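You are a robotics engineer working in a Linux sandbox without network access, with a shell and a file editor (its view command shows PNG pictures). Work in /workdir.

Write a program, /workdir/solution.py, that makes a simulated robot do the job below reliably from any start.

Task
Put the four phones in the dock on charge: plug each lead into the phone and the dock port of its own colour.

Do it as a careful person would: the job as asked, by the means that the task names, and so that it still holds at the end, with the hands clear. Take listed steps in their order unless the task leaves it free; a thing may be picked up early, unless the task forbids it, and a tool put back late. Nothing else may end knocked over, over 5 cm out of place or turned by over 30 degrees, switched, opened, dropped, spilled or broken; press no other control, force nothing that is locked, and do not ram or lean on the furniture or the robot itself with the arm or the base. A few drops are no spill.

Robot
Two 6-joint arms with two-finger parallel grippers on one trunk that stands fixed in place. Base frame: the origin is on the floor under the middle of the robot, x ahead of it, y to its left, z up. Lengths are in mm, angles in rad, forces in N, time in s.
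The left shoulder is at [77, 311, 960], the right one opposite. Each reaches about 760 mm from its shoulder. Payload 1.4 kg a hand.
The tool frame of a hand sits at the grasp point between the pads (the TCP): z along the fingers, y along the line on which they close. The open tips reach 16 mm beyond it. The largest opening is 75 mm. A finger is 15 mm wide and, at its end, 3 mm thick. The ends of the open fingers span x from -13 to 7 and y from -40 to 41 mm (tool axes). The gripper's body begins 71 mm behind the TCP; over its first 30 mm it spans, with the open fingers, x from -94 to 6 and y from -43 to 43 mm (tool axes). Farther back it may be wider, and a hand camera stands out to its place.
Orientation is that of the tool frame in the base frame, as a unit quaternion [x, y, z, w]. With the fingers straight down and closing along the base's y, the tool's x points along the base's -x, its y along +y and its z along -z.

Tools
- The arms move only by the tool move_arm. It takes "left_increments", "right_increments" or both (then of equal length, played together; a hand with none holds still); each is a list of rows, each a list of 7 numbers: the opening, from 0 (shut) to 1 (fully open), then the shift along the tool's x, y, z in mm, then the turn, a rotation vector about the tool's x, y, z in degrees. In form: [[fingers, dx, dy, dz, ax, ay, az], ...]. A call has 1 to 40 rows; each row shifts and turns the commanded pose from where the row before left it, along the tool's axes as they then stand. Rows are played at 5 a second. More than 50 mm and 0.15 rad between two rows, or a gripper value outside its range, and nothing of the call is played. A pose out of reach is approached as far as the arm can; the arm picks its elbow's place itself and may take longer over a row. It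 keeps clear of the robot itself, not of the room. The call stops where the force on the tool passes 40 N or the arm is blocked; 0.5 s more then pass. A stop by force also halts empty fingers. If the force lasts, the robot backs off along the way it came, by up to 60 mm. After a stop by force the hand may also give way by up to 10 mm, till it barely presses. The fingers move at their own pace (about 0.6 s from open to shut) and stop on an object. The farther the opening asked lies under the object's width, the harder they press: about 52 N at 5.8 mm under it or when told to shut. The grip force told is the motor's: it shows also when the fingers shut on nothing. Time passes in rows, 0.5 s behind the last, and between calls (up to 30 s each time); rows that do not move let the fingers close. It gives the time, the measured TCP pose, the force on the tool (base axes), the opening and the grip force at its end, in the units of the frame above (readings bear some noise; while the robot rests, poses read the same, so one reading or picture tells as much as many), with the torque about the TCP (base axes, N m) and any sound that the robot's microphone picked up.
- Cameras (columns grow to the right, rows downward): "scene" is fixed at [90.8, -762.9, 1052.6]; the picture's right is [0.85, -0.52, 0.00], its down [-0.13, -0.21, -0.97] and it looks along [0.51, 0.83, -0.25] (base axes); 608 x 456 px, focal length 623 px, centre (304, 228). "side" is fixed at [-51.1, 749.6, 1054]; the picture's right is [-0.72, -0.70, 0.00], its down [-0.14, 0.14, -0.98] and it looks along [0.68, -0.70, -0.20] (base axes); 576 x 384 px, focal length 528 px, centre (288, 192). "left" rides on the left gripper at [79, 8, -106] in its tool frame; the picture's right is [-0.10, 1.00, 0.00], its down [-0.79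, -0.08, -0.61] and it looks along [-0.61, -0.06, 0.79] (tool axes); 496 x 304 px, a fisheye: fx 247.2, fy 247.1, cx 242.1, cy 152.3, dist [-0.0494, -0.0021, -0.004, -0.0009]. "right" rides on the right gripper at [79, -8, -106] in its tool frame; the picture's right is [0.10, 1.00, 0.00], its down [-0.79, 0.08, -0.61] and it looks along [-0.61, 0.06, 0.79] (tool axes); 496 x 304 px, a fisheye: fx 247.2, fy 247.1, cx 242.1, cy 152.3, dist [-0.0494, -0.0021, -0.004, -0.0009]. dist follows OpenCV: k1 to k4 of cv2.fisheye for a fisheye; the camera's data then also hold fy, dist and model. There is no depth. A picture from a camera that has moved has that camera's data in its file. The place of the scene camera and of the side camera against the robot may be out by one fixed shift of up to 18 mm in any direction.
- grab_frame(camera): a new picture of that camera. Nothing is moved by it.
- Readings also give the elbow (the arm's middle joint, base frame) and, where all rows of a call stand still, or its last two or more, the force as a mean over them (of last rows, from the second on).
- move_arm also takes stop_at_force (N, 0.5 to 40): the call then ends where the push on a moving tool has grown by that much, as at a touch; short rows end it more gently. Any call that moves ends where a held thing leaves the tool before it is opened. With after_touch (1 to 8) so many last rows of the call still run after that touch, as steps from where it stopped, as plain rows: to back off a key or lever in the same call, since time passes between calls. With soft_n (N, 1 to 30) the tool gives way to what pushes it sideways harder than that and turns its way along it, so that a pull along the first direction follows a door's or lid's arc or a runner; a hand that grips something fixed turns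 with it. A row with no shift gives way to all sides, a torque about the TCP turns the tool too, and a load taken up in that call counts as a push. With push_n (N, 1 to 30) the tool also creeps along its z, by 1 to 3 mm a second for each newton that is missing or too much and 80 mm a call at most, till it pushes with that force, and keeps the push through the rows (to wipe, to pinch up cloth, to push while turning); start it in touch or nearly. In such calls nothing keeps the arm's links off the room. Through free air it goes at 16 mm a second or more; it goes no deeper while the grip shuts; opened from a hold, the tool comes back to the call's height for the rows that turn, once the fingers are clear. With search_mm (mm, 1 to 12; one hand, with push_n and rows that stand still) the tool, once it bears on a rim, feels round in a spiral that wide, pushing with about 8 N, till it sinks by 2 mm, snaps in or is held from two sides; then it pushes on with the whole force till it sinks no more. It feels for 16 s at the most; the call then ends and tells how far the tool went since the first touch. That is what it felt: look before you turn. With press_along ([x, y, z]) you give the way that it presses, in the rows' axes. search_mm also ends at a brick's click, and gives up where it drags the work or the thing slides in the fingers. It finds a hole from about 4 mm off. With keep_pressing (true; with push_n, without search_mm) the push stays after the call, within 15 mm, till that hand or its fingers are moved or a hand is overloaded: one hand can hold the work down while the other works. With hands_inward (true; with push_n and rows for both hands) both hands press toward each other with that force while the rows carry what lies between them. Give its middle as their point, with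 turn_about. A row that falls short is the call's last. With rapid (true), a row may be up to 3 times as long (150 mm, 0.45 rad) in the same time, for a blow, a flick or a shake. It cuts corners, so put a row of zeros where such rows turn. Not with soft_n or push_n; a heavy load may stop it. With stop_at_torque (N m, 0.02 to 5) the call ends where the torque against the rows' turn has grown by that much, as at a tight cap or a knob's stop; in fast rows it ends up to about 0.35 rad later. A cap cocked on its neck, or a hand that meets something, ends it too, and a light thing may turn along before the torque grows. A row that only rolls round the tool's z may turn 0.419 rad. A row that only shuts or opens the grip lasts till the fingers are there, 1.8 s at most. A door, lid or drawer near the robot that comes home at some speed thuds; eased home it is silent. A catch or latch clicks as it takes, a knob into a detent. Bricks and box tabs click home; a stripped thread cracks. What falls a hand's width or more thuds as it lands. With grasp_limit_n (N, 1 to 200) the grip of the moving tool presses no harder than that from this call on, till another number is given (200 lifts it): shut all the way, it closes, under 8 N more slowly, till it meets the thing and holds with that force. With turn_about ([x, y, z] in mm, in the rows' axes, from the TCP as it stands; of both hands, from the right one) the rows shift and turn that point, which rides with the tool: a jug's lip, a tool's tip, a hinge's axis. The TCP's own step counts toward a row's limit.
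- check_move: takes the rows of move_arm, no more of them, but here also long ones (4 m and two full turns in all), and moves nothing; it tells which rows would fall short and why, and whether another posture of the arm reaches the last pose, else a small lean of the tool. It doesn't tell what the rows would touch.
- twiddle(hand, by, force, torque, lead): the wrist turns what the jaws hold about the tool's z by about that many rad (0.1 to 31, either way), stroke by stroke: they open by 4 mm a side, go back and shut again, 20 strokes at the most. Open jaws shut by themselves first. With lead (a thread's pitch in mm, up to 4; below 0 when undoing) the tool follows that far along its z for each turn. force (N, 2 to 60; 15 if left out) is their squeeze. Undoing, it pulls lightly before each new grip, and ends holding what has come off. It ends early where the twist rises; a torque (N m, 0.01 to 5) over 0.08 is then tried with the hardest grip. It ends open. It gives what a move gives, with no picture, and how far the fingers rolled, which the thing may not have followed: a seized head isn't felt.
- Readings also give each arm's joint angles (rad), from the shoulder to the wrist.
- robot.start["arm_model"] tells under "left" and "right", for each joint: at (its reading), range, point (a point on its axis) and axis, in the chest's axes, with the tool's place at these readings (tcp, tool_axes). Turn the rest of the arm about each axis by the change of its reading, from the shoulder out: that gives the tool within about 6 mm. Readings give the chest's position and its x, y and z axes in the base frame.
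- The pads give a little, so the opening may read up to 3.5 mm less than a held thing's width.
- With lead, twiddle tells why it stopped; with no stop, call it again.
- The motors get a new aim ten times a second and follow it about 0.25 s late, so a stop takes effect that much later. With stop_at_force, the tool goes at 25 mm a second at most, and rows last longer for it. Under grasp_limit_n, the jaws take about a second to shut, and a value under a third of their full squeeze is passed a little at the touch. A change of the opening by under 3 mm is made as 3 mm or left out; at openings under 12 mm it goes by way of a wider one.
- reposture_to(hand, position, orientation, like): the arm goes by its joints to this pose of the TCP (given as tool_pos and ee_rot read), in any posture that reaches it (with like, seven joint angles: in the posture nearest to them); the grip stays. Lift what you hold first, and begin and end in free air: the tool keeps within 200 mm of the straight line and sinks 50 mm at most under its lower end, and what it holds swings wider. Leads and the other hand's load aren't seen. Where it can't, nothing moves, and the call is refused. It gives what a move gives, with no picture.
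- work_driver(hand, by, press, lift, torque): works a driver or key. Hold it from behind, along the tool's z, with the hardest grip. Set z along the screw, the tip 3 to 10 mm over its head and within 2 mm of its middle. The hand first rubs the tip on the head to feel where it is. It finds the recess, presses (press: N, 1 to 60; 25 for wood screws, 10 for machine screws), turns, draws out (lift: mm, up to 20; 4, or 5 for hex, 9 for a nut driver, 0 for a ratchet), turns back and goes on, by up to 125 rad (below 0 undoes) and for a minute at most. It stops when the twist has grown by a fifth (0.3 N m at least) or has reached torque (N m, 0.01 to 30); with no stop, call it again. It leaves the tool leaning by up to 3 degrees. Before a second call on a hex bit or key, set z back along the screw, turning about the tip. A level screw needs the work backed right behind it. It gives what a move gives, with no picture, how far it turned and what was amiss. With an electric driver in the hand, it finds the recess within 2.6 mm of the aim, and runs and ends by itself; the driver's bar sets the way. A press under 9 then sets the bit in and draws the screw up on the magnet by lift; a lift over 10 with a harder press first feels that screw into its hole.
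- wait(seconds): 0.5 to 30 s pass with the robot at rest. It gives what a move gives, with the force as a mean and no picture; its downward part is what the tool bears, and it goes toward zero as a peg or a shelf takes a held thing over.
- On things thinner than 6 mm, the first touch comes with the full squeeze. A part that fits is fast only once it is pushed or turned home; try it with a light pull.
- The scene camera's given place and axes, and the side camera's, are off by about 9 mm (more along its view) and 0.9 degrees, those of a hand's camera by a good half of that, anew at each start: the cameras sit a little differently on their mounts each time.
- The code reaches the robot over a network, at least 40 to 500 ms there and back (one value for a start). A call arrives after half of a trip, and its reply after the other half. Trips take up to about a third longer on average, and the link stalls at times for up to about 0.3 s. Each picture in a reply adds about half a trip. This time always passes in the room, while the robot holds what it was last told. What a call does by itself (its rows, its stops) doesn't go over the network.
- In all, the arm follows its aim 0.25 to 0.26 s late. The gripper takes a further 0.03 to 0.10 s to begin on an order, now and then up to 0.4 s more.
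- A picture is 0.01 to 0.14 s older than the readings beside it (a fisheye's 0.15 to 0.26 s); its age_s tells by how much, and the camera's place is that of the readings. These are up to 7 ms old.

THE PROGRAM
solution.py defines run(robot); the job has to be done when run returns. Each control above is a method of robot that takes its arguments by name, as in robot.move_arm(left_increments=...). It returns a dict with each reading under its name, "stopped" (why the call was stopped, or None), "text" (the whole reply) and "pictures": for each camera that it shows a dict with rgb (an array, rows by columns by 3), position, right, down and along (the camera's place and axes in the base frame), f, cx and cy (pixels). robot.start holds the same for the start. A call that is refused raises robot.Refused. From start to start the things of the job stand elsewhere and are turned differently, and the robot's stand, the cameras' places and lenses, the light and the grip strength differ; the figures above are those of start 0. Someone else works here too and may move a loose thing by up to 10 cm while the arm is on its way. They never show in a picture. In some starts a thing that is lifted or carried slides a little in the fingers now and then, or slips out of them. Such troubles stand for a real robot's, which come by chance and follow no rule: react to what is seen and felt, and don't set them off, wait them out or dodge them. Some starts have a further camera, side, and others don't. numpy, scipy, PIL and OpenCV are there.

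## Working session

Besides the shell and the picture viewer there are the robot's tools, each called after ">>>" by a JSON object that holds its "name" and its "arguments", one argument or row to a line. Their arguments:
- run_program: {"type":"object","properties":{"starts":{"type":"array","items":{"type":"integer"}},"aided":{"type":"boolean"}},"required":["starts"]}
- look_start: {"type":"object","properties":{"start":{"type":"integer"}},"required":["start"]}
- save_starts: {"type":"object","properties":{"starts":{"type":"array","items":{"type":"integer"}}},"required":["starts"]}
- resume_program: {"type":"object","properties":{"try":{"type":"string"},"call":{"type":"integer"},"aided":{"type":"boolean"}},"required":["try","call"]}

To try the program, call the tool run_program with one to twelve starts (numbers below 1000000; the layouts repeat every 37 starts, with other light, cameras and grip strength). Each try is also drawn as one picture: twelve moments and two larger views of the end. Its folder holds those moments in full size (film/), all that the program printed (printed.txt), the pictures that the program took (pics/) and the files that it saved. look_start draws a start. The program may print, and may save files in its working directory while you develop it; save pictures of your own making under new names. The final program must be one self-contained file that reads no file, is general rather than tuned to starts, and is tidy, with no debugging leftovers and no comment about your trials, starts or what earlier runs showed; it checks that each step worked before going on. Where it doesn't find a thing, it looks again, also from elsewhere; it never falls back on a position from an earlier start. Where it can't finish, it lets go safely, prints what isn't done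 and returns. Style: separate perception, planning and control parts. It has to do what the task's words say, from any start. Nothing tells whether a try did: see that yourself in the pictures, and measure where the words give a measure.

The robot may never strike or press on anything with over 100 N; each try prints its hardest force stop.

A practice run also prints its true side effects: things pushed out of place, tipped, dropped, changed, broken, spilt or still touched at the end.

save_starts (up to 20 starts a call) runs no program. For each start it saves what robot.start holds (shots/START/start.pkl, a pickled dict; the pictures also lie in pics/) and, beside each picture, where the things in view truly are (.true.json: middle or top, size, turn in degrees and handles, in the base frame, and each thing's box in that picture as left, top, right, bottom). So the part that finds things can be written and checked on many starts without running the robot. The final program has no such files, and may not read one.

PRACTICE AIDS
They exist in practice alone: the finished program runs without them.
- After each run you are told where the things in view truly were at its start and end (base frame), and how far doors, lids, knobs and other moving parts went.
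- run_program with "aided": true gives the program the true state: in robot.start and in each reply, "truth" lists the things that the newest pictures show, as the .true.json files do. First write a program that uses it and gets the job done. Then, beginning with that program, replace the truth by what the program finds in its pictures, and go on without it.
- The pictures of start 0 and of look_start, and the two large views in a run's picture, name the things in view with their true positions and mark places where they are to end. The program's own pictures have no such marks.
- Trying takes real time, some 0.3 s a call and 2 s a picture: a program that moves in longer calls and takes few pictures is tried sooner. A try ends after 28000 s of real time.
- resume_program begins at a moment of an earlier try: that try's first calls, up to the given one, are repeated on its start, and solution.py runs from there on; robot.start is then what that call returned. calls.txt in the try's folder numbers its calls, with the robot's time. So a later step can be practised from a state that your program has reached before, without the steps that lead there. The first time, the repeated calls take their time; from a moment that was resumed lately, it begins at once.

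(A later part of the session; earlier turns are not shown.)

```bash
cd /workdir; cat src/d_planning.py
```

```text
# ======================================================================================
# Planning
# ======================================================================================

TRAVEL_HEIGHT = 105.0
HOVER_HEIGHT = 28.0
SHOVE_HEIGHT, SLIDE_HEIGHT = 3.0, 12.0
DRAG_HEIGHTS = (22.0, 42.0, 72.0)
CORD_WIDTH, CORD_OPENING = 4.0, 16.0
# The fingers must lean back far enough to clear the dock's front when the plug is home.
GRIP_TILTS = {WIDE: (30, 26, 23), SLIM: (30, 24, 18, 12)}
# Other leans fit into tighter places, but serve only to shift the plug.
SHIFT_TILTS, SHIFT_ROLLS = (18, 30, 6, -8, 40), (0, 9, -9, 17, -17)
# The bench's edge runs straight across before the robot; things are set down no farther than this before the dock's middle.
BENCH_MARGIN = 78.0

# A way to go on with a lying plug: take it to plug it in, or move it by its body, by a pinch on its
# cord or by a hook in the cord's bend. It holds the hand's pose on the bench, its opening and, for a move, the poses after that.
PLUG_IN, SHIFT, PULL, HOOK = "plug in", "shift", "pull", "hook"
Grip = namedtuple("Grip", "kind plug hand opening way", defaults=(None,))


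def route(start, end):
    """Hand poses that lead up, across and down from one pose to another."""
    if np.linalg.norm(start[:2, 3] - end[:2, 3]) < 30:
        return [end]
    return [at_height(pose, TRAVEL_HEIGHT) for pose in (start, end) if pose[2, 3] < TRAVEL_HEIGHT - 5] + [end]


@functools.lru_cache(maxsize=None)
def hand_hull(opening):
    """Points on the outside of the fingers and of the camera, in the hand frame."""
    points = [(72, 0, -122) + 26 * unit(np.array(way, float)) for way in itertools.product((-1, 0, 1), repeat=3)]
    for depth in np.arange(0, 75, 3.0):
        far, thick = (np.interp(depth, -FINGER_SECTIONS[:, 0], FINGER_SECTIONS[:, k]) for k in (1, 2))
        points += [(share * far, side * (opening / 2 + out * thick), -depth) for side in (1, -1)
                   for share, out in ((0, 0), (0, 0.5), (0, 1), (0.25, 1), (0.5, 1), (0.75, 0.5), (1, 0), (0.5, 0))]
    return np.array(points)


def plug_hull(shape, pose):
    """Points on the outside of a plug."""
    body = itertools.product((-shape.length, 0), (shape.width / 2, -shape.width / 2), (shape.height / 2, -shape.height / 2))
    tip = itertools.product((shape.tip,), (shape.width / 3, -shape.width / 3), (2, -2))
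    return carry(pose, [*body, *tip])


def loaded_hull(shape, held, opening):
    """Points on the outside of the hand and of the plug in it."""
    return np.vstack([hand_hull(opening), plug_hull(shape, held)])


def sweep(hands, points):
    """Where points of the hand get to on a way through these poses."""
    moves = [(start, untwist(invert(start) @ end)) for start, end in zip(hands, hands[1:])]
    return np.vstack([carry(start @ twist(share * move), points) for start, move in moves for share in np.linspace(0, 1, 20)])


def clearance(points, boxes):
    """The least distance of points from boxes and from the room under them."""
    gaps = [np.maximum(0, np.maximum(np.r_[low[:2], -np.inf] - points, points - high)) for low, high in boxes]
    return min((np.linalg.norm(gap, axis=-1).min() for gap in gaps), default=np.inf)


def is_crowded(bench, paint, site, width, opening):
    """Whether other cord lies where the fingers come down and close on a thing of this width."""
    zone = np.array([[x, side * y, 0] for x in range(-3, 13, 2) for y in np.arange(width / 2, opening / 2 + 4) for side in (1, -1)])
    shown = bench.at(carry(site, zone))
    shown[np.abs(zone[:, 1]) < width / 2 + 5, paint] = 0
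    return (shown * (shown > 0.2)).sum(axis=1).mean() > 0.03


def grip_site(pose, shape):
    """Where the fingertips' corner takes a plug: low, just ahead of its rear."""
    return flat(pose @ level(4 - shape.length, 0, 0), pose[2, 3] - shape.height / 2)


def holding(shape, tilt):
    """The pose of a plug in a hand that took it as planned."""
    return invert(hand_at(grip_site(np.eye(4), shape), tilt))


def before_port(port, shape, gap):
    """The pose of a plug whose tip is this far from its port."""
    return shifted(port, (-shape.tip - gap, 0, 0))


def port_approach(shape, port, tilt, gap):
    """The pose of a hand that holds a plug as planned, this far before its port."""
    return before_port(port, shape, gap) @ invert(holding(shape, tilt))


def serves(arm, shape, port):
    """Whether an arm reaches far enough to push a plug home."""
    return arm.spans(shifted(port @ invert(holding(shape, GRIP_TILTS[shape][0])), 5 * X_AXIS))


def plan_room(arms):
    """How far the dock has to go back for the hands to fit between it and the robot; arms are given by slot."""
    fitting = {}
    for distance in (0, 10, 20, 30):
        hands = [(arm, port_approach(WIDE, port_pose(slot, WIDE), GRIP_TILTS[WIDE][0], gap - distance))
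                 for slot, arm in enumerate(arms) for gap in (5, 16)]
        fitting[distance] = sum(arm.can_reach(*route(arm.hand, hand)) for arm, hand in hands)
        if fitting[distance] == len(hands):
            break
    return max(fitting, key=fitting.get)


def plan_grip(arm, plug, port, fussy):
    """A grip on a lying plug that serves to plug it into its port, or None."""
    site = flat(grip_site(plug.pose, plug.shape))
    openings = [opening for opening in (plug.shape.width + 14, plug.shape.width + 9)
                if not (fussy and is_crowded(plug.bench, plug.paint, site, plug.shape.width, opening))]
    for gap, tilt in itertools.product((10, 4), GRIP_TILTS[plug.shape]):
        hand = hand_at(site, tilt)
        fitting = [opening for opening in openings if clearance(carry(hand, hand_hull(opening)), arm.dock.boxes()) > 2.5]
        if fitting and arm.spans(port @ invert(holding(plug.shape, tilt))) \
                and arm.can_reach(*route(arm.hand, hand), *route(hand, port_approach(plug.shape, port, tilt, gap))):
            return Grip(PLUG_IN, plug, hand, fitting[0])
    return None


def follow_plug(arm, grip, plug):
    """The same grip on its plug as that is seen now; None if the plug is far from where the grip was planned."""
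    if plug is None or apart(plug.pose, grip.plug.pose) > 10 or abs(heading(invert(plug.pose) @ grip.plug.pose)) > 15:
        return None
    hand = flat(plug.pose) @ invert(flat(grip.plug.pose)) @ grip.hand
    if clearance(carry(hand, hand_hull(grip.opening)), arm.dock.boxes()) < 1 or not arm.can_reach(hand):
        return None
    return grip._replace(plug=plug, hand=hand)


def tight_hands(arm, plug, sites, width, opening, fussy):
    """A few hand poses on the bench, at these sites, that keep clear of the dock; the roomy and plain ones first."""
    hull, options = hand_hull(opening), []
    for index, site in enumerate(sites):
        if fussy and is_crowded(plug.bench, plug.paint, site, width, opening):
            continue
        for tilt, roll in itertools.product(SHIFT_TILTS, SHIFT_ROLLS):
            hand = hand_at(site, tilt, roll)
            hand = shifted(hand, -carry(hand, hull)[:, 2].min() * Z_AXIS)
            room = clearance(carry(hand, hull), arm.dock.boxes())
            if room > 2.5:
                options.append((index / len(sites) + abs(roll) / 9 + (tilt > 30) - min(room, 6.5) / 2, hand))
    hands = (hand for _, hand in sorted(options, key=lambda option: option[0]) if arm.spans(shifted(hand, 10 * X_AXIS)))
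    return itertools.islice((hand for hand in itertools.islice(hands, 25) if arm.can_reach(*route(arm.hand, hand))), 3)


def retaking(shape, spot):
    return spot @ invert(holding(shape, GRIP_TILTS[shape][1]))


def is_over_bench(arm, hand):
    return (arm.calibration.dock[:3, :3] @ hand[:3, 3])[0] > -BENCH_MARGIN


def is_easy(arm, shape, spot):
    """Whether a plug that lies here can be taken for plugging in with room and reach to spare."""
    hand = retaking(shape, spot)
    return is_over_bench(arm, hand) and clearance(carry(hand, hand_hull(shape.width + 9)), arm.dock.boxes()) > 8 \
        and arm.spans(shifted(hand, 25 * X_AXIS))


def low_way(arm, hand, end, hull, heights):
    """Hand poses that lead past the dock to an end pose, at the first of these heights that serves; or None."""
    boxes = arm.dock.boxes()
    margin = min(2, clearance(carry(hand, hull), boxes) - 0.5)
    step = end[:3, 3] - hand[:3, 3]
    for height, turns in itertools.product(heights, ([], [shifted(hand, min(0, step[0]) * X_AXIS)], [shifted(hand, step * Y_AXIS)])):
        way = [at_height(pose, end[2, 3] + height) for pose in (hand, *turns, end)] + [end]
        if clearance(sweep([hand] + way, hull), boxes) > margin:
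            return way if arm.can_reach(*way) else None
    return None


def way_to_spot(arm, taker, shape, hand, end, spot, hull, heights):
    """A low way to an end pose; None unless the plug is then easy for the taker to take at its spot."""
    way = is_over_bench(arm, end) and is_easy(taker, shape, spot) and low_way(arm, hand, end, hull, heights)
    return way if way and (taker is not arm or arm.can_reach(*way, shifted(retaking(shape, spot), -8 * X_AXIS))) else None


def free_steps(plug, others, fussy):
    """Shifts along the bench, the shortest first, that take a plug neither across nor onto its
    lead's other end and, if fussy, not onto other leads."""
    zone = carry(plug.pose, [[x, y, 0] for x in range(-30, 10, 3) for y in range(-18, 19, 3)])
    strands = np.array([carry(other.pose, -x * X_AXIS) for other in others for x in range(-10, 130, 5)]).reshape(-1, 1, 3)
    steps = [np.array([x, y, 0.0]) for x in range(-195, 31, 15) for y in range(-90, 91, 15) if np.hypot(x, y) > 20]
    for step in sorted(steps, key=np.linalg.norm):
        covered = np.vstack([zone + step, middle_of(plug) + np.outer(np.linspace(0, 1, 40), step)])
        if np.all(np.linalg.norm((strands - covered)[..., :2], axis=-1) > 4) \
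                and not (fussy and np.delete(plug.bench.at(zone + step), plug.paint, axis=1).sum(axis=1).mean() > 0.02):
            yield step


def plan_shift(arm, taker, plug, others, fussy):
    """A grip on a plug's body, from either end, and a way to a spot where it is easier to take; or None.

    A plug that lies too near the dock is shoved away from it so low that the fingers push its neighbours aside.
    """
    shape, opening = plug.shape, plug.shape.width + 9
    lying = flat(plug.pose, shape.height / 2)
    sites = [flat(lying @ level(x, 0, 0, turn)) for x, turn in ((4 - shape.length, 0), (-12, 0), (-4, 180), (12 - shape.length, 180))]
    shoves = [] if is_easy(arm, shape, lying) else [(x, y * np.sign(lying[1, 3]), 0) for x in (0, -20, -40) for y in range(10, 36, 5)]
    steps = [(step, SHOVE_HEIGHT) for step in shoves] + [(step, SLIDE_HEIGHT) for step in free_steps(plug, others, fussy)]
    for hand in tight_hands(arm, plug, sites, shape.width, opening, fussy):
        held = invert(hand) @ lying
        for limit, (step, height) in itertools.product((55, 25), steps):
            spot = level(*lying[:3, 3] + step, np.clip(heading(lying), -limit, limit))
            way = way_to_spot(arm, taker, shape, hand, spot @ invert(held), spot, loaded_hull(shape, held, opening), [height])
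            if way:
                return Grip(SHIFT, plug, hand, opening, way)
    return None


def plan_draw(arm, taker, plug, others, fussy, kind):
    """A pinch on a plug's cord or a hook in its bend, and a way that draws the plug to where it is easier to take; or None."""
    lying = flat(plug.pose, plug.shape.height / 2)
    cord = plug.bench.follow_cord(plug.paint, plug.pose, plug.shape)
    if kind == PULL:
        sites = [site for site in cord[2:18:2] if abs(heading(invert(lying) @ site)) < 40]
        width, opening, height, slack = CORD_WIDTH, CORD_OPENING, SLIDE_HEIGHT, 20
    else:
        sites, width, opening, height, slack = hook_sites(arm, lying, cord), 0, 0, 0, 35
    steps = [step for step in free_steps(plug, others, fussy) if unit(step) @ lying[:3, 0] < -0.65]
    for hand in tight_hands(arm, plug, sites, width, opening, fussy):
        for step in steps:
            end = shifted(hand, step + slack * unit(step))
            way = way_to_spot(arm, taker, plug.shape, hand, end, shifted(lying, step), hand_hull(opening), [height])
            if way:
                return Grip(kind, plug, hand, opening, way)
    return None


def hook_sites(arm, lying, cord):
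    """Sites just inside the bend of the cord that leads from a lying plug; none if it does not turn back."""
    points = carry(invert(lying), [site[:3, 3] for site in cord])
    bend = points[points[:, 0] < points[:, 0].min() + 6]
    if points[-1, 0] < bend[:, 0].max() + 10:
        return []
    inside = carry(lying, bend.mean(axis=0) + 14 * X_AXIS)
    return [level(*inside[:2], 0, yaw) for yaw in (heading(lying), bearing(arm.shoulder, inside))]


def plan_comb(arm, slot, shape):
    """Hand poses that run shut fingers along the cord of a plugged plug, so that the lead's
    other end comes out beside the dock; or None."""
    port_y = port_pose(slot, shape)[1, 3]
    side = np.sign(port_y)
    boxes = DOCK_BOXES + arm.dock.plug_boxes(cord=4) + arm.dock.plug_boxes(cord=45, but=(slot, shape))
    for x, tilt in itertools.product((-46, -52, -58, -64), (30, 23)):
        way = [hand_pose(point, 0, tilt) for point in
               ((x, port_y - side * 30, 0), (x, side * (DOCK_HALF_WIDTH + 35), 0), (20, port_y + side * 300, 0))]
        if clearance(sweep(way, hand_hull(0)), boxes) > 3 and arm.can_reach(*route(arm.hand, way[0]), *way[1:]):
            return way
    return None


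def plan_rest(arm, shape, held, port):
    """Hand poses that lay the held plug down where it is easy to take again: aside of its port, so that
    its cord lies slack, or else close by."""
    hand, hull, side = arm.hand, loaded_hull(shape, held, shape.width + 10), np.sign(port[1, 3])
    steps = sorted(itertools.product((0, -15, -30), side * np.arange(-45, 241, 15)), key=np.linalg.norm)
    spots = [shifted(at_height(hand @ held, shape.height / 2), (x, y, 0)) for x, y in steps]
    if hand[0, 3] < 20 and abs(hand[1, 3]) < DOCK_HALF_WIDTH + 60:
        spots[:0] = [level(x, port[1, 3] + side * y, shape.height / 2, side * np.sign(y) * yaw)
                     for y in (90, 120, 150, -90) for x in (-50, -38, -20, 0) for yaw in (55, 70)]
    ways = (way_to_spot(arm, arm, shape, hand, at_height(spot @ invert(held), 0), spot, hull,
                        (max(hand[2, 3], SLIDE_HEIGHT), DRAG_HEIGHTS[-1])) for spot in spots)
    return next(filter(None, ways), [at_height(hand, SLIDE_HEIGHT), at_height(hand, 0)])


def port_views(sign, port_y):
    """Hand poses from which the camera looks steeply down on a plugged plug."""
    return [hand_pose((x, port_y + sign * y, z), 0, tilt) for x, y, z, tilt in ((-10, 0, 115, -15), (-10, 30, 115, -5), (-20, -20, 130, -15))]


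def survey_poses(port_y, tethered):
    """Hand poses from which to look for a lead, the likeliest first."""
    sign = np.sign(port_y)
    front = [(-20, port_y + sign * 30, 140, -15), (-20, sign * 240, 140, -15), (-70, port_y - sign * 40, 170, -15)]
    side = [(35, sign * 280, 150, 0), (110, sign * 235, 150, 10), (110, sign * 340, 150, 10), (0, sign * 400, 170, -10),
            (190, sign * 190, 150, 20), (190, sign * 300, 170, 20), (110, sign * 440, 170, 10)]
    near = [(-100, sign * 300, 150, 0), (-120, port_y, 150, 0), (-90, sign * 430, 170, 0)]
    views = front + side + near[:2] if tethered else side[:3] + front[:2] + near[:1] + side[3:] + near[1:]
    return [hand_pose((x, y, z), 0, tilt) for x, y, z, tilt in views]


def drag_way(pose, goal, sign, height, yaw, swing):
    """Poses of a plug, low over the bench, from where it lay around the dock's corner to a goal.

    Swinging wide of the corner keeps the lead's other plug clear of it.
    """
    way = [at_height(pose, height)]
    lane = sign * (DOCK_HALF_WIDTH + 65)
    x, y = pose[:2, 3]
    if x > -5:
        way += [level(min(x, max(x - 30, DOCK_DEPTH + 40)), sign * max(sign * y, sign * lane), height, yaw),
                level(goal[0, 3] - swing, lane, height, yaw / 2), level(goal[0, 3] - swing, goal[1, 3], height)]
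    return way + [at_height(goal, height), goal]


def plan_carry(arm, shape, held, port):
    """Hand poses that bring the held plug near its port, to where the plain front of the dock is
    behind it as the camera sees it."""
    hull, plug, side = loaded_hull(shape, held, shape.width), arm.hand @ held, np.sign(port[1, 3])
    asides = [(0, side * y, 0) for y in (41, -41)] if shape is WIDE else [(0, 0, -18)]
    yaws, swings = (np.clip(heading(plug), -30, 30), 0), (30, 15, 0) if plug[0, 3] > -5 else (0,)
    for aside, height, gap, yaw, swing in itertools.product(asides + [(0, 0, 55)], DRAG_HEIGHTS, (14, 9, 5), yaws, swings):
        stop = shifted(before_port(port, shape, gap), aside)
        way = [pose @ invert(held) for pose in drag_way(plug, stop, side, height, yaw, swing)]
        onward = way + [before_port(port, shape, 5) @ invert(held)]
        if clearance(sweep(onward, hull), arm.dock.boxes()) > 2 and clearance(sweep(way, hull), arm.dock.plug_boxes(cord=45)) > 7 \
                and arm.can_reach(*onward):
            return way
    raise Trouble("there is no way to the port")


def can_plug_in(arm, shape, held, port):
    """Whether the hand can bring a plug home as it holds it."""
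    way = [before_port(port, shape, 5) @ invert(held), port @ invert(held)]
    return clearance(carry(way[1], hand_hull(shape.width)), DOCK_BOXES) > 0 and arm.can_reach(*way)


def hold_poses(arm, port_y):
    """Hand poses that press a rail of the dock down without being in the other hand's way."""
    poses = []
    for y in sorted((y for y in RAILS_Y if arm.sign * (y - port_y) > 120), key=lambda y: abs(abs(y - port_y) - 170)):
        yaw = bearing(arm.shoulder, (70, y))
        poses += [hand_pose((x, y, RAIL_TOP), turn, tilt) for x, turn, tilt in ((70, 0, 10), (70, yaw, 22), (50, yaw, 35), (40, yaw, 45))]
    return poses
```

```bash
cd /workdir; cat src/e_control.py
```

```text
# ======================================================================================
# Control
# ======================================================================================

HOLD_FORCE = 23.0
# Force and pitch of the pushes on a plug, one after another; the last ones rock a plug that jams.
STRAIGHT_PUSHES = ((6, 0), (10, 0), (13, 0), (15, 0), (17, 0), (19, 0), (21, 0))
ROCKING_PUSHES = ((20, 4), (20, -4), (22, 8), (22, -8), (23, 0))
# A tip that has not gone on into its port at this force stands on the rim.
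ENTRY_FORCE = 17
# A hand that is seen this far beyond home has slid along the plug; one that is only felt so far beyond it drives the dock away.
SLIP_LIMIT, GIVE_LIMIT = 4.0, 12.0
AIM_OFFSETS = ((0, -0.3), (0, -1.5), (0, 1.2), (1.5, -0.3), (-1.5, -0.3))
# A hand that touches the bench lies about this much higher than the camera makes it.
TOUCH_HEIGHT = 1.0
# How far the fingertips give way for each newton across them, unseen by the motors.
HAND_GIVE = 0.3


class Arm:
    """One arm with its gripper and camera, moved by true hand poses in the dock frame."""

    def __init__(self, robot, side, dock):
        self.robot, self.side, self.dock = robot, side, dock
        self.sign = 1 if side == "left" else -1
        self.chain = Chain(robot.start, side)
        self.calibration = Calibration(self.chain, level(0, 0, BENCH_HEIGHT))
        self.partner = self.sighting = self.load = self.braced = None
        self.opening, self.adrift = FULL_OPENING, False
        self.note(robot.start)
        self.command = self.read
        self.mount = self.given_mount = invert(self.read) @ Picture(robot.start["pictures"][side]).read_pose

    def note(self, reply):
        tool = frame(Rotation.from_quat(reply[self.side + "_ee_rot"]).as_matrix(), reply[self.side + "_tool_pos"])
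        self.read = tool @ frame(origin=TIP_CORNER)
        self.posture = list(reply[self.side + "_joint angles"])
        self.angles = self.chain.inverse(self.read, np.array(self.posture)[Chain.JOINTS])[0]
        self.width = reply[self.side + "_gripper_width"]
        self.force = np.array(reply[self.side + "_force"])

    @property
    def hand(self):
        return self.calibration.hand(self.angles)

    @property
    def shoulder(self):
        return carry(invert(self.calibration.dock), self.chain.points[0])

    @property
    def camera(self):
        return self.hand @ self.mount

    def reading_for(self, hand):
        return self.chain.forward(self.calibration.angles(hand, self.angles)[0])[0]

    def rows_through(self, readings, speed=None):
        """Rows that ease from pose to pose; without a speed, one long row for each."""
        rows, to_tool, angles = [], frame(origin=-TIP_CORNER), self.chain.inverse(self.command, self.angles)[0]
        for start, end in zip([self.command] + readings, readings):
            move = untwist(invert(start @ to_tool) @ end @ to_tool)
            before, angles = angles, self.chain.inverse(end, angles)[0]
            length = max(np.linalg.norm(move[:3]), 6 * np.linalg.norm(move[3:]), 300 * np.abs(angles - before).max())
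            count = 1 + int(8 * length / speed) if speed else 1
            shift = move[:3]
            for share in np.diff(-np.cos(np.linspace(0, np.pi, count + 1)) / 2):
                rows.append([self.opening / FULL_OPENING, *(share * shift).tolist(), *(share * move[3:]).tolist()])
                shift = shift @ twist([0, 0, 0, *share * move[3:]])[:3, :3]
        return rows

    def play(self, readings, speed=60, rest=2):
        """Send the arm through poses as its motors read them, then let it come to rest."""
        rows = self.rows_through(readings, speed) + [[self.opening / FULL_OPENING] + [0.0] * 6] * rest
        for first in range(0, len(rows), 40):
            before = self.read
            reply = self.robot.move_arm(**{self.side + "_increments": rows[first:first + 40]})
            self.note(reply)
            self.dock.hear(reply)
            moved = untwist(invert(before) @ self.read)
            self.calibration.travel(np.linalg.norm(moved[:3]) + 3 * np.linalg.norm(moved[3:]))
            if reply["stopped"] or "out of reach" in reply["text"]:
                for arm in (self, self.partner) if reply["stopped"] else (self,):
                    arm.note(reply)
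                    arm.command, arm.adrift = arm.read, True
                raise Trouble(f"the {self.side} arm was held up")
        if readings:
            self.command = readings[-1]

    def anchor(self):
        """After a stop the commanded pose is only roughly known: set it anew, in free air."""
        if self.adrift:
            self.command, self.adrift = self.read, False
            tool = self.command @ frame(origin=-TIP_CORNER)
            self.note(self.robot.reposture_to(hand=self.side, position=tool[:3, 3].tolist(), like=self.posture,
                                              orientation=Rotation.from_matrix(tool[:3, :3]).as_quat().tolist()))

    def move(self, *hands, speed=100):
        """Go through poses in free air; part of the lag that is left is allowed for from then on."""
        self.play([self.reading_for(hand) for hand in hands], speed, rest=4)
        self.command = shifted(self.command, (self.read[:3, 3] - self.command[:3, 3]) / 2)

    def rise(self):
        """Lift a low hand straight up, leaning it otherwise on the way if the arm needs that."""
        if self.hand[2, 3] < TRAVEL_HEIGHT - 10:
            tops = [at_height(self.hand, TRAVEL_HEIGHT) @ twist([0, 0, 0, 0, turn, 0]) for turn in (0, 10, -10, 20, -20)]
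            self.move(next((top for top in tops if self.can_reach(top)), tops[0]), speed=230)

    def fly(self, hand, opening):
        """Go up, across and down to a pose; the fingers open wide only well above the things."""
        if opening > self.opening + 10:
            self.rise()
        self.opening = opening
        self.move(*route(self.hand, hand), speed=230)

    def spans(self, hand):
        """Whether the joints get to a pose with the elbow still bent and none at its end."""
        angles, miss = self.calibration.angles(hand, self.angles)
        return miss < 0.5 and angles[2] > 0.3 and np.abs(angles[:, None] - self.chain.limits).min() > 0.06

    def can_reach(self, *hands):
        """Whether the arm gets through these poses without meeting the robot itself."""
        if not all(self.spans(hand) for hand in hands):
            return False
        rows = self.rows_through([self.reading_for(hand) for hand in hands])
        return "fall short" not in self.robot.check_move(**{self.side + "_increments": rows})["text"]

    def fly_near(self, hand):
        """Go with open fingers to a high pose, or as near to it as the arm gets with ease."""
        self.rise()
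        easy = (self.shoulder + (330, -self.sign * 40, 0) - hand[:3, 3]) * (1, 1, 0)
        for share, lean in sorted(itertools.product(np.arange(0, 1, 0.08), range(0, 31, 3)), key=lambda way: way[0] + way[1] / 40):
            nearer = shifted(hand, share * easy) @ twist([0, 0, 0, 0, -lean, 0])
            if self.spans(shifted(nearer, (20, 0, 0))) and self.can_reach(*route(self.hand, nearer)):
                return self.fly(nearer, FULL_OPENING)
        raise Trouble(f"the {self.side} arm has no way to go")

    def brace(self):
        """Before bearing on something, note the command and by how much the joints trail it."""
        self.braced = self.command, self.chain.inverse(self.command, self.angles)[0] - self.angles

    def press(self, hand, force, point=(0, 0, 0)):
        """Bear with a force at a point of the hand, which is to have this pose under it.

        The joints are springs: each is aimed on by its unloaded lag and by its share of the load.
        """
        force = self.calibration.dock[:3, :3] @ force
        load = self.chain.forward(self.angles)[1].T @ np.r_[force, np.cross(self.read[:3, :3] @ point, force)]
        aim = self.calibration.angles(hand, self.angles)[0] + self.braced[1] + load / Chain.STIFFNESS
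        self.play([self.chain.forward(aim)[0]])

    def ease_off(self, shift):
        """If the arm bears on something, take it back to where it was braced, and on by a shift."""
        if self.braced:
            command, self.braced = self.braced[0], None
            self.calibration.loosen_dock(1.5)
            self.play([shifted(command, self.calibration.dock[:3, :3] @ shift)], speed=50)

    def set_opening(self, opening):
        self.opening, self.load = opening, None
        self.play([], rest=3)

    def settle(self, hand, point=(0, 0, 0), tolerance=(1.0, 1.0, 1.0), tries=5):
        """Work off the joints' lag until a point of the hand is where this pose puts it, or meets something."""
        free = self.force
        for _ in range(tries):
            miss = carry(hand, point) - carry(self.hand, point)
            there = np.all(np.abs(miss) < tolerance) and np.linalg.norm(untwist(invert(hand) @ self.hand)[3:]) < 1.2
            if there or np.linalg.norm(self.force - free) > 14:
                return
            self.play([self.reading_for(hand) @ invert(self.read) @ self.command], rest=1)

    def photograph(self):
        reply = self.robot.grab_frame(camera=self.side)
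        self.dock.hear(reply)
        picture = Picture(reply["pictures"][self.side])
        picture.hide_fingers(invert(self.mount), self.width)
        if self.load is not None:
            picture.hide(carry(invert(self.mount), self.load))
        return picture

    def look(self, play=0.5):
        """Take a picture; if it shows the dock, learn from it where the hand is."""
        self.calibration.loosen(play)
        picture, hand = self.photograph(), self.hand
        self.sighting = fit_dock(picture, hand, self.mount, self.calibration.doubt(self.angles),
                                 self.dock.paints, self.dock.plug_boxes())
        if self.sighting:
            self.calibration.absorb(self.angles, hand @ twist(self.sighting.values), self.sighting.information)
        return picture


def locate_dock(arm):
    """Find the dock and where the camera sits on the hand, and calibrate the arm on both."""
    pictures = []
    for x, y, z, yaw, tilt in ((330, 90, 200, 0, 15), (330, -20, 220, 0, 20), (380, 120, 200, -10, 25), (300, 200, 240, -15, 10)):
        arm.calibration = Calibration(arm.chain, level(0, 0, BENCH_HEIGHT))
        arm.fly_near(hand_pose((x, arm.sign * y, z), arm.sign * yaw, tilt))
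        found = search_dock(arm.photograph(), arm.read @ arm.mount)
        if found is None:
            continue
        arm.calibration = Calibration(arm.chain, found[0])
        mount = None
        while mount is None and len(pictures) < 6:
            arm.fly_near(hand_pose((20 - 15 * len(pictures), arm.sign * (300 + 20 * len(pictures)), 130), 0, 0))
            pictures.append(arm.photograph())
            mount = find_camera_mount(pictures, arm.given_mount)
        if mount is None:
            break
        arm.mount, arm.dock.paints = mount, found[1]
        sightings = 0
        for x, y, z, yaw, tilt in ((-30, 100, 150, 0, 5), (-20, 30, 130, 0, 15), (-10, 60, 105, 20, 25), (-15, 190, 105, -25, 10)):
            arm.fly_near(hand_pose((x, arm.sign * y, z), arm.sign * yaw, tilt))
            arm.look()
            sightings += arm.sighting is not None
        if sightings >= 3 and arm.sighting:
            return
        pictures = pictures[-1:]
    raise Trouble(f"the {arm.side} camera did not find the dock")


def park(arm):
    """Take the load off the hand, lift it straight up and take it aside."""
    arm.ease_off(2 * X_AXIS)
    aside = hand_pose((20, arm.sign * max(300, arm.sign * arm.shoulder[1]), 150), 0, 5)
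    if apart(arm.hand, aside) > 20:
        arm.fly_near(aside)
    arm.anchor()


def push_dock(arm, touching, way, distance):
    """Slide the dock with shut fingers that meet it at this pose, pushing no harder than it takes."""
    before = shifted(touching, -7 * way)
    if not arm.can_reach(*route(arm.hand, before)):
        raise Trouble("there is no room to push the dock")
    arm.fly(at_height(before, 75), 0)
    sight_dock(arm)
    arm.move(before, speed=60)
    arm.brace()
    force, lift, gone = 2.0, 0.0, -7.0
    while gone - HAND_GIVE * force < distance - 2 and force < 30:
        rise = np.clip(arm.hand[2, 3] - touching[2, 3], -4, 10)
        arm.press(shifted(touching, (gone + 2) * way + rise * Z_AXIS), force * way + lift * Z_AXIS)
        step = (arm.hand - touching)[:3, 3] @ way - gone
        gone += step
        force += 2.0 * (step < 1.5) - 1.0 * (step > 3.5)
        # A hand that bears down on the dock would make it stick and then lurch.
        lift = np.clip(lift + 0.5 * (arm.force[2] + 2), -5, 16)
    arm.ease_off((gone - HAND_GIVE * force) * way)
    park(arm)


def touch_bench(arm, hand):
    """Lower the fingertips from a little above this pose till they stand lightly on the bench."""
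    above = shifted(hand, 6 * Z_AXIS)
    arm.move(above, speed=60)
    arm.settle(above)
    lag, free = invert(arm.read) @ arm.command, arm.force[2]
    for height in np.arange(2.0, -15, -2.0):
        before = arm.hand[2, 3]
        arm.play([arm.reading_for(shifted(hand, height * Z_AXIS)) @ lag], rest=1)
        behind, sunk, push = arm.hand[2, 3] - height, before - arm.hand[2, 3], arm.force[2] - free
        if (behind > 2.6 and sunk < 1.2) or (behind > 1 and push > 10):
            for relief in arm.hand[2, 3] + np.array([-1.0, 0.0, 1.0]):
                if arm.force[2] - free > 8 and relief > height:
                    arm.play([arm.reading_for(at_height(hand, relief)) @ lag], rest=1)
            return
    raise Trouble("the fingers did not meet the bench")


def pick_up(arm, grip):
    """Take a lying plug from just above it. Returns its pose in the hand."""
    shape, paint, pose = grip.plug.shape, grip.plug.paint, grip.plug.pose
    stance = invert(flat(pose)) @ grip.hand
    hand = flat(pose) @ level(-2.5, 0, 0) @ stance
    for tries_left in (2, 1, 0):
        touch_bench(arm, hand)
        picture = arm.look()
        pose = at_height(pose, arm.hand[2, 3] - hand[2, 3] - TOUCH_HEIGHT + shape.height / 2)
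        refined = refine_plug(picture, arm.camera, shape, paint, pose)
        if refined is not None:
            pose = refined
        elif paint_shown(picture, arm.camera, shape, paint, pose) < 0.5:
            raise Trouble("the plug is not between the fingers")
        hand = flat(pose) @ stance
        miss = (arm.hand[:3, 3] - hand[:3, 3]) @ flat(pose)[:3, :3]
        if (abs(miss[0]) < 2 and abs(miss[1]) < 3) or not tries_left:
            break
        arm.move(shifted(arm.hand, 6 * Z_AXIS), speed=60)
    # The closing pads turn the plug in line with them and draw it to their middle.
    bench = flat(arm.hand, arm.hand[2, 3] - hand[2, 3] - TOUCH_HEIGHT) @ invert(flat(stance))
    held = invert(arm.hand) @ bench @ level(-miss[0], 0, shape.height / 2)
    close_on(arm, shape, held, play=1.8 if grip.kind == PLUG_IN else 6.0)
    return held


def close_on(arm, shape, held, play=1.8):
    """Shut the fingers on a plug; open them again unless they feel its width."""
    opening = arm.opening
    arm.set_opening(0)
    width = arm.width
    if abs(width - (shape.width - 1.2)) > play:
        arm.set_opening(opening)
        raise Trouble(f"the grip closed to {width:.1f} mm on the {shape.name} plug")
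    arm.load = plug_hull(shape, held)


def pinch_cord(arm, grip):
    """Take the cord of a lying plug from just above it."""
    site = flat(grip.hand)
    found = BenchMap(arm.look(), arm.camera, arm.dock.boxes(), site[:3, 3], 50).cord_near(grip.plug.paint, site)
    if found is None:
        raise Trouble("the cord is not where it was")
    hand = found @ invert(site) @ grip.hand
    if clearance(carry(hand, hand_hull(grip.opening)), arm.dock.boxes()) < 1:
        raise Trouble("the cord lies too near the dock")
    touch_bench(arm, hand)
    arm.set_opening(0)


def put_down(arm, way):
    """Set down what the fingers hold at the end of a way, and lift them clear of it."""
    try:
        arm.move(*way[:-1])
        touch_bench(arm, way[-1])
    finally:
        arm.set_opening(arm.width + 10)
        arm.move(shifted(arm.hand, HOVER_HEIGHT * Z_AXIS))


def rake(arm, way):
    """From just above the first pose of a way, draw the shut fingertips lightly over the bench."""
    arm.look()
    touch_bench(arm, way[0])
    lag, rise = invert(arm.read) @ arm.command, (arm.hand[2, 3] - way[0][2, 3]) * Z_AXIS
    arm.play([arm.reading_for(shifted(hand, rise)) @ lag for hand in way[1:]], speed=80)
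    arm.move(shifted(arm.hand, HOVER_HEIGHT * Z_AXIS))


def check_hold(arm, shape):
    if arm.width < shape.width - 4:
        raise Trouble("the plug slipped out of the fingers")


def sight_dock(arm):
    """A picture that shows the dock where it is expected."""
    for play in (0.5, 2.0):
        picture = arm.look(play)
        if arm.sighting:
            return picture
    raise Trouble("the dock is not where it was")


def examine_plug(arm, shape, paint, held, port):
    """The pose that a plug has in the hand now, after it was taken as held."""
    check_hold(arm, shape)
    now = find_held_plug(arm.look(), arm.mount, shape, paint, held)
    if now is None:
        raise Trouble("the plug does not show between the fingers")
    if np.linalg.norm(untwist(invert(held) @ now)[3:]) > 15 or not can_plug_in(arm, shape, now, port):
        raise Trouble("the plug has tipped in the fingers")
    arm.load = plug_hull(shape, now)
    return now


def hold_dock(arm, port_y):
    """Press the dock down with shut fingers, so that it stays put while a plug is pushed in."""
    hand = next((pose for pose in hold_poses(arm, port_y) if arm.can_reach(*route(arm.hand, pose))), None)
    if hand is None:
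        raise Trouble("the other hand cannot reach the dock to hold it")
    above = shifted(hand, 16 * Z_AXIS)
    arm.fly(above, 0)
    arm.look()
    arm.settle(above, tolerance=(3, 1, 3))
    arm.brace()
    for share in (0, 0.5, 1):
        arm.press(at_height(hand, min(RAIL_TOP, arm.hand[2, 3])), -share * HOLD_FORCE * Z_AXIS)
    if arm.force[2] < HOLD_FORCE / 3:
        raise Trouble("the holding hand does not bear on the dock")


def line_up(arm, shape, held, aim):
    """Bring the tip of the held plug onto the axis of a port, then just before it.

    Returns False if it meets the dock too early, as a plug does that has slid forward in the fingers.
    """
    gap = max(5.0, -carry(arm.hand @ held, shape.tip * X_AXIS)[0])
    arm.move(*(before_port(aim, shape, distance) @ invert(held) for distance in (gap, 5.0)), speed=60)
    sight_dock(arm)
    goal = before_port(aim, shape, 2.0) @ invert(held)
    for _ in range(6):
        arm.settle(goal, carry(held, shape.tip * X_AXIS), (1.0, 0.4, 0.4), tries=3)
        check_hold(arm, shape)
        sight_dock(arm)
        miss = untwist(invert(aim) @ arm.hand @ held @ level(shape.tip + 2.0, 0, 0))
        if np.all(np.abs(miss) < (1.5, 0.6, 0.7, 1.5, 1.5, 1.5)):
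            break
    return miss[0] > -2


def push_in(arm, shape, held, aim, pushes):
    """Creep along a port till the plug's tip meets something, push with growing force till it
    snaps home, then take the force off. Returns whether the tip went into the port."""
    tip, snaps = carry(held, shape.tip * X_AXIS), arm.dock.snaps

    def place():
        return carry(invert(aim) @ arm.hand, tip)

    def depth():
        return place()[0]

    def hand_for(goal, pitch=0, aside=(0, 0)):
        return aim @ twist([0, *aside, 0, pitch, 0]) @ level(goal - shape.tip, 0, 0) @ invert(held)

    for goal in depth() + np.arange(1.5, 7, 1.5):
        arm.brace()
        depths = [depth()]
        arm.settle(hand_for(goal), tip, (0.6, 0.4, 0.4), tries=2)
        if depth() < goal - 1 or depth() > 3:
            break
    calibration, entered, trim = copy.deepcopy(arm.calibration), depth() > 4, np.zeros(3)
    with contextlib.suppress(Trouble):
        for force, pitch in pushes:
            if pitch and depths[-1] > shape.tip - 0.7:
                break
            # The port guides the plug: the hand follows it rather than bear against its sides.
            aside, push = np.clip(place()[1:], (-1.5, -2.5), (1.5, 0.5)), np.array([force, 0, -2.0 * entered])
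            arm.press(hand_for(np.clip(depths[-1], 0, shape.tip) + 1.5, pitch, aside), push + trim, tip)
            if arm.dock.snaps > snaps:
                break
            arm.look(1.5)
            if arm.sighting or depth() > shape.tip + GIVE_LIMIT:
                depths.append(depth())
                if depths[-1] > shape.tip + SLIP_LIMIT:
                    entered &= not arm.sighting
                    break
                entered |= depths[-1] > min(max(depths[1], 0) + 1.2, 4.5)
                if force >= ENTRY_FORCE and not entered:
                    break
            # Make up for what the felt push lacks; a hand that bears upwards would tip the plug and jam it.
            lacking = push + arm.force @ arm.calibration.dock[:3, :3]
            trim = np.clip(trim + 0.6 * (lacking - np.clip(lacking, -1.5, 1.5)), (0, 0, -18), (9, 0, 0))
    if arm.dock.snaps > snaps:
        entered, depths[1:] = True, [shape.tip]
    arm.calibration = calibration
    # The joints' friction leaves the fingers a little high when the load comes off.
    arm.ease_off((depths[-1] - depths[0] if entered else -2, 0, -1))
    return entered


def insert(arm, shape, paint, held, port):
    """Plug the held plug in, trying again a little aside where it meets the rim."""
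    plain_view = arm.hand
    for y, z in AIM_OFFSETS:
        aim = shifted(port, (0, y, z))
        now = examine_plug(arm, shape, paint, held, port)
        if not line_up(arm, shape, now, aim):
            arm.move(before_port(aim, shape, 10) @ invert(now), plain_view, speed=60)
            break
        if push_in(arm, shape, now, aim, STRAIGHT_PUSHES + ROCKING_PUSHES):
            return
        arm.move(before_port(aim, shape, 5) @ invert(now), plain_view, speed=60)
        arm.settle(plain_view, tolerance=(3, 5, 3), tries=2)
    raise Trouble("the plug would not go in")


def grasp_in_port(arm, shape, pose):
    """Take hold of a plug that stands part way in its port. Returns its pose in the hand."""
    held = holding(shape, GRIP_TILTS[shape][-1])
    hand = pose @ invert(held)
    for height in (60, 14):
        arm.fly(shifted(hand, height * Z_AXIS), shape.width + 8)
        arm.look()
    sight_dock(arm)
    arm.move(hand, speed=60)
    arm.settle(hand)
    close_on(arm, shape, held)
    return held
```

```bash
cd /workdir; cat src/f_job.py
```

```text
# ======================================================================================
# The job
# ======================================================================================

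# The inner leads go first, so that no plug is carried past the plugs of another lead.
SLOT_ORDER = (1, 0, 2, 3)
ROUNDS, TRIES_A_ROUND = 3, 10
# How far a dock that stands too near the robot may be pushed back.
DOCK_LEEWAY = 25.0
# How far a plug may seem to stand out; more is allowed once it has been pressed home, as phones have some play.
HOME_TOLERANCE, LATCHED_TOLERANCE = 1.5, 3.2


class Job:
    """Each arm plugs in the leads on its side while the other holds the dock."""

    def __init__(self, robot):
        self.dock = Dock()
        self.left, self.right = Arm(robot, "left", self.dock), Arm(robot, "right", self.dock)
        self.left.partner, self.right.partner = self.right, self.left
        self.takers = {(slot, shape): self.own_arm(slot) for slot in range(4) for shape in (WIDE, SLIM)}
        self.plugged = set()
        self.tried, self.combs = [], 0

    def own_arm(self, slot):
        return self.left if DOCK_PORTS_Y[slot] > 0 else self.right

    def loose(self, slot):
        return [shape for shape in (WIDE, SLIM) if (slot, shape) not in self.plugged]

    def find_dock(self):
        for arm in (self.left, self.right):
            locate_dock(arm)
            park(arm)

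    def make_room(self):
        home = self.left.calibration.dock
        for _ in range(2):
            distance = min(plan_room([self.own_arm(slot) for slot in range(4)]), DOCK_LEEWAY - apart(home, self.left.calibration.dock))
            if distance < 8:
                return
            with self.attempt():
                push_dock(self.left, hand_pose((-12, 0, 25), 0, 30), X_AXIS, distance)
                self.find_dock()

    def get_ready(self):
        self.right.fly_near(hand_pose((330, -400, 230), 0, 10))
        self.find_dock()
        self.make_room()

    def share_out_ports(self):
        """A port that is out of its arm's reach goes to the other arm."""
        for (slot, shape), arm in self.takers.items():
            port = port_pose(slot, shape)
            if not serves(arm, shape, port) and serves(arm.partner, shape, port):
                self.takers[slot, shape] = arm.partner

    def look_for_lead(self, arm, slot, sightings, near=None):
        """Look ahead, or at a plug near the hand, and bring the sightings of a lead's lying plugs up to date.

        Returns the likeliest of them by shape.
        """
        picture = arm.look()
        middle, radius = (near.pose[:3, 3], 110) if near else (arm.camera[:3, 3] + 140 * X_AXIS, 260)
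        bench = BenchMap(picture, arm.camera, self.dock.boxes(), middle, radius)
        seen = find_plugs(picture, arm.camera, bench, self.dock.paints[slot], self.loose(slot))
        sightings[:] = merge_sightings(sightings, seen, bench)
        return {plug.shape: plug for plug in best_reading(sightings, lambda plug: plug.quality - 0.37 + 60 / plug.distance)}

    def grips(self, arm, slot, known, fussy):
        """The ways to go on with a lead's lying plugs, the best first; None for those that don't work.

        The plug next to the dock should go ahead: the other then trails without making a loop.
        A plug that is the other arm's to take is only brought within its reach.
        """
        plugs, movable = sorted(known.values(), key=lambda plug: abs(plug.pose[1, 3])), []
        for plug, uncrowded in itertools.product(plugs, (True, False) if fussy else (False,)):
            taker, port = self.takers[slot, plug.shape], port_pose(slot, plug.shape)
            if taker is arm:
                yield plan_grip(arm, plug, port, uncrowded)
                if not arm.can_reach(*route(arm.hand, port_approach(plug.shape, port, GRIP_TILTS[plug.shape][-1], 4))):
                    continue
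            elif is_easy(taker, plug.shape, flat(plug.pose, plug.shape.height / 2)):
                return
            movable.append((arm, taker, plug, [other for other in plugs if other is not plug], uncrowded))
            yield plan_shift(*movable[-1])
            yield plan_draw(*movable[-1], PULL)
        yield from (plan_draw(*move, HOOK) for move in movable)

    def is_worth_trying(self, grip):
        return grip is not None and sum(old.kind == grip.kind and coincide(old.plug, grip.plug) for old in self.tried) < 2

    def approach_lead(self, arm, slot, fussy):
        """Find a lead's loose plugs and hover over the best grip. Returns it, or None."""
        sightings, poses = [], survey_poses(DOCK_PORTS_Y[slot], len(self.loose(slot)) == 1)
        park(arm.partner)
        for pose in poses:
            arm.fly_near(pose)
            known = self.look_for_lead(arm, slot, sightings)
            for _ in range(5):
                if len(known) < len(self.loose(slot)) and pose is not poses[-1]:
                    break
                grip = next(filter(self.is_worth_trying, self.grips(arm, slot, known, fussy)), None)
                if grip is None:
                    return None
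                arm.fly(shifted(grip.hand, HOVER_HEIGHT * Z_AXIS), grip.opening)
                if grip.kind in (PLUG_IN, SHIFT):
                    known = self.look_for_lead(arm, slot, sightings, grip.plug)
                    grip = follow_plug(arm, grip, known.get(grip.plug.shape))
                if grip:
                    return grip
        return None

    def let_go_in_port(self, slot, shape):
        arm = self.takers[slot, shape]
        self.dock.occupied.add((slot, shape))
        arm.set_opening(shape.width + 8)
        park(arm.partner)
        arm.move(shifted(arm.hand, HOVER_HEIGHT * Z_AXIS), speed=60)

    def plug_in(self, slot, shape, held):
        arm, port, snaps = self.takers[slot, shape], port_pose(slot, shape), self.dock.snaps
        try:
            arm.move(*plan_carry(arm, shape, held, port))
            check_hold(arm, shape)
            hold_dock(arm.partner, port[1, 3])
            insert(arm, shape, self.dock.paints[slot], held, port)
        except Trouble:
            if arm.width > 2:
                put_down(arm, plan_rest(arm, shape, held, port))
            raise
        if self.dock.snaps > snaps:
            self.dock.latched.add((slot, shape))
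        self.let_go_in_port(slot, shape)

    def push_home(self, slot, shape, out):
        """Push a plug home that stands out of its port by this much."""
        arm, port = self.takers[slot, shape], port_pose(slot, shape)
        hold_dock(arm.partner, port[1, 3])
        try:
            push_in(arm, shape, grasp_in_port(arm, shape, shifted(port, -out * X_AXIS)), port, STRAIGHT_PUSHES)
            self.dock.latched.add((slot, shape))
        finally:
            self.let_go_in_port(slot, shape)

    def stand_out(self, slot, shape):
        """Look how far a plug stands out of its port: 0 if it is home, None if it is not seen in the port."""
        arm, port = self.takers[slot, shape], port_pose(slot, shape)
        tolerance, views = (LATCHED_TOLERANCE, 1) if (slot, shape) in self.dock.latched else (HOME_TOLERANCE, 2)
        outs, sighted = [], False
        park(arm.partner)
        for pose in port_views(arm.sign, port[1, 3]):
            arm.fly_near(pose)
            with contextlib.suppress(Trouble):
                picture, sighted = sight_dock(arm), True
                out = find_seated_plug(picture, invert(arm.sighting.pose), shape, self.dock.paints[slot], port)
                outs += [] if out is None else [out]
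            if sum(out < tolerance for out in outs) >= views:
                return 0
        if not sighted:
            raise Trouble("the dock is not where it was")
        return max(np.median(outs), tolerance) if outs else None

    def verify(self, slot, shape):
        """See whether a plug is home, and push it home if it stands out."""
        out = self.stand_out(slot, shape)
        self.plugged.discard((slot, shape))
        if out:
            self.push_home(slot, shape, out)
            out = self.stand_out(slot, shape)
        if out is None:
            self.dock.occupied.discard((slot, shape))
        elif out == 0:
            self.plugged.add((slot, shape))

    def verify_all(self):
        self.dock.popped = False
        for slot, shape in sorted(self.plugged):
            with self.attempt():
                self.verify(slot, shape)

    def recover(self):
        """Bring both hands clear, and find the dock anew if it has moved."""
        for arm in (self.left, self.right):
            park(arm)
        self.left.fly_near(hand_pose((-30, 100, 150), 0, 5))
        dock = self.left.calibration.dock
        self.left.look(2.0)
        sighted = self.left.sighting is not None
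        park(self.left)
        if not sighted or apart(dock, self.left.calibration.dock) > 5:
            self.find_dock()

    @contextlib.contextmanager
    def attempt(self):
        """Tell of a step that goes wrong, and get ready to go on."""
        try:
            yield
        except Trouble as trouble:
            print(f"Setback: {trouble}.")
            self.recover()

    def use(self, arm, slot, grip):
        """Do what a grip was planned for, from just above it."""
        self.tried.append(grip)
        if grip.kind == PLUG_IN:
            self.plug_in(slot, grip.plug.shape, pick_up(arm, grip))
            self.verify(slot, grip.plug.shape)
        elif grip.kind == HOOK:
            rake(arm, [grip.hand, *grip.way[1:-1]])
        else:
            (pick_up if grip.kind == SHIFT else pinch_cord)(arm, grip)
            put_down(arm, grip.way)

    def comb_out(self, slot):
        """Bring out the loose end of a lead whose other end is plugged in. Returns whether there was a way to."""
        arm = self.own_arm(slot)
        way = next((plan_comb(arm, slot, shape) for shape in (WIDE, SLIM) if (slot, shape) in self.plugged), None)
        if way is None or self.combs >= 2:
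            return False
        self.combs += 1
        park(arm.partner)
        arm.fly(shifted(way[0], HOVER_HEIGHT * Z_AXIS), 0)
        rake(arm, way)
        return True

    def advance(self, slot, fussy):
        """Plug in one end of a lead, or move it so that this can be done. Returns whether there was a way to."""
        for shape in self.loose(slot):
            if (slot, shape) in self.dock.occupied:
                self.verify(slot, shape)
                return True
        for arm in dict.fromkeys([self.own_arm(slot)] + [self.takers[slot, shape] for shape in self.loose(slot)]):
            grip = self.approach_lead(arm, slot, fussy)
            if grip:
                self.use(arm, slot, grip)
                return True
        return self.comb_out(slot)

    def connect(self, slot):
        """Plug in both ends of a lead, as far as that can be done now."""
        self.tried, self.combs, tries = [], 0, 0
        for _ in range(TRIES_A_ROUND):
            self.share_out_ports()
            if self.dock.popped:
                self.verify_all()
            loose = len(self.loose(slot))
            with self.attempt():
                if not loose or not self.advance(slot, tries < 2):
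                    return
            tries = tries + 1 if len(self.loose(slot)) == loose else 0

    def work(self):
        self.get_ready()
        for _ in range(ROUNDS):
            for slot in SLOT_ORDER:
                self.connect(slot)
            self.verify_all()
            if len(self.plugged) == 8:
                return

    def finish(self):
        """Take the hands clear and tell what is left undone."""
        for arm in (self.left, self.right):
            with contextlib.suppress(Trouble):
                park(arm)
        for slot in range(4):
            lead = f"the {COLOURS[self.dock.paints[slot]]} lead" if self.dock.paints else f"lead {slot + 1}"
            for shape in self.loose(slot):
                print(f"Not done: the {shape.name} plug of {lead} is not in its port.")


def run(robot):
    job = Job(robot)
    try:
        job.work()
    except (Trouble, robot.Refused) as trouble:
        print(f"Giving up: {trouble}.")
    job.finish()
```

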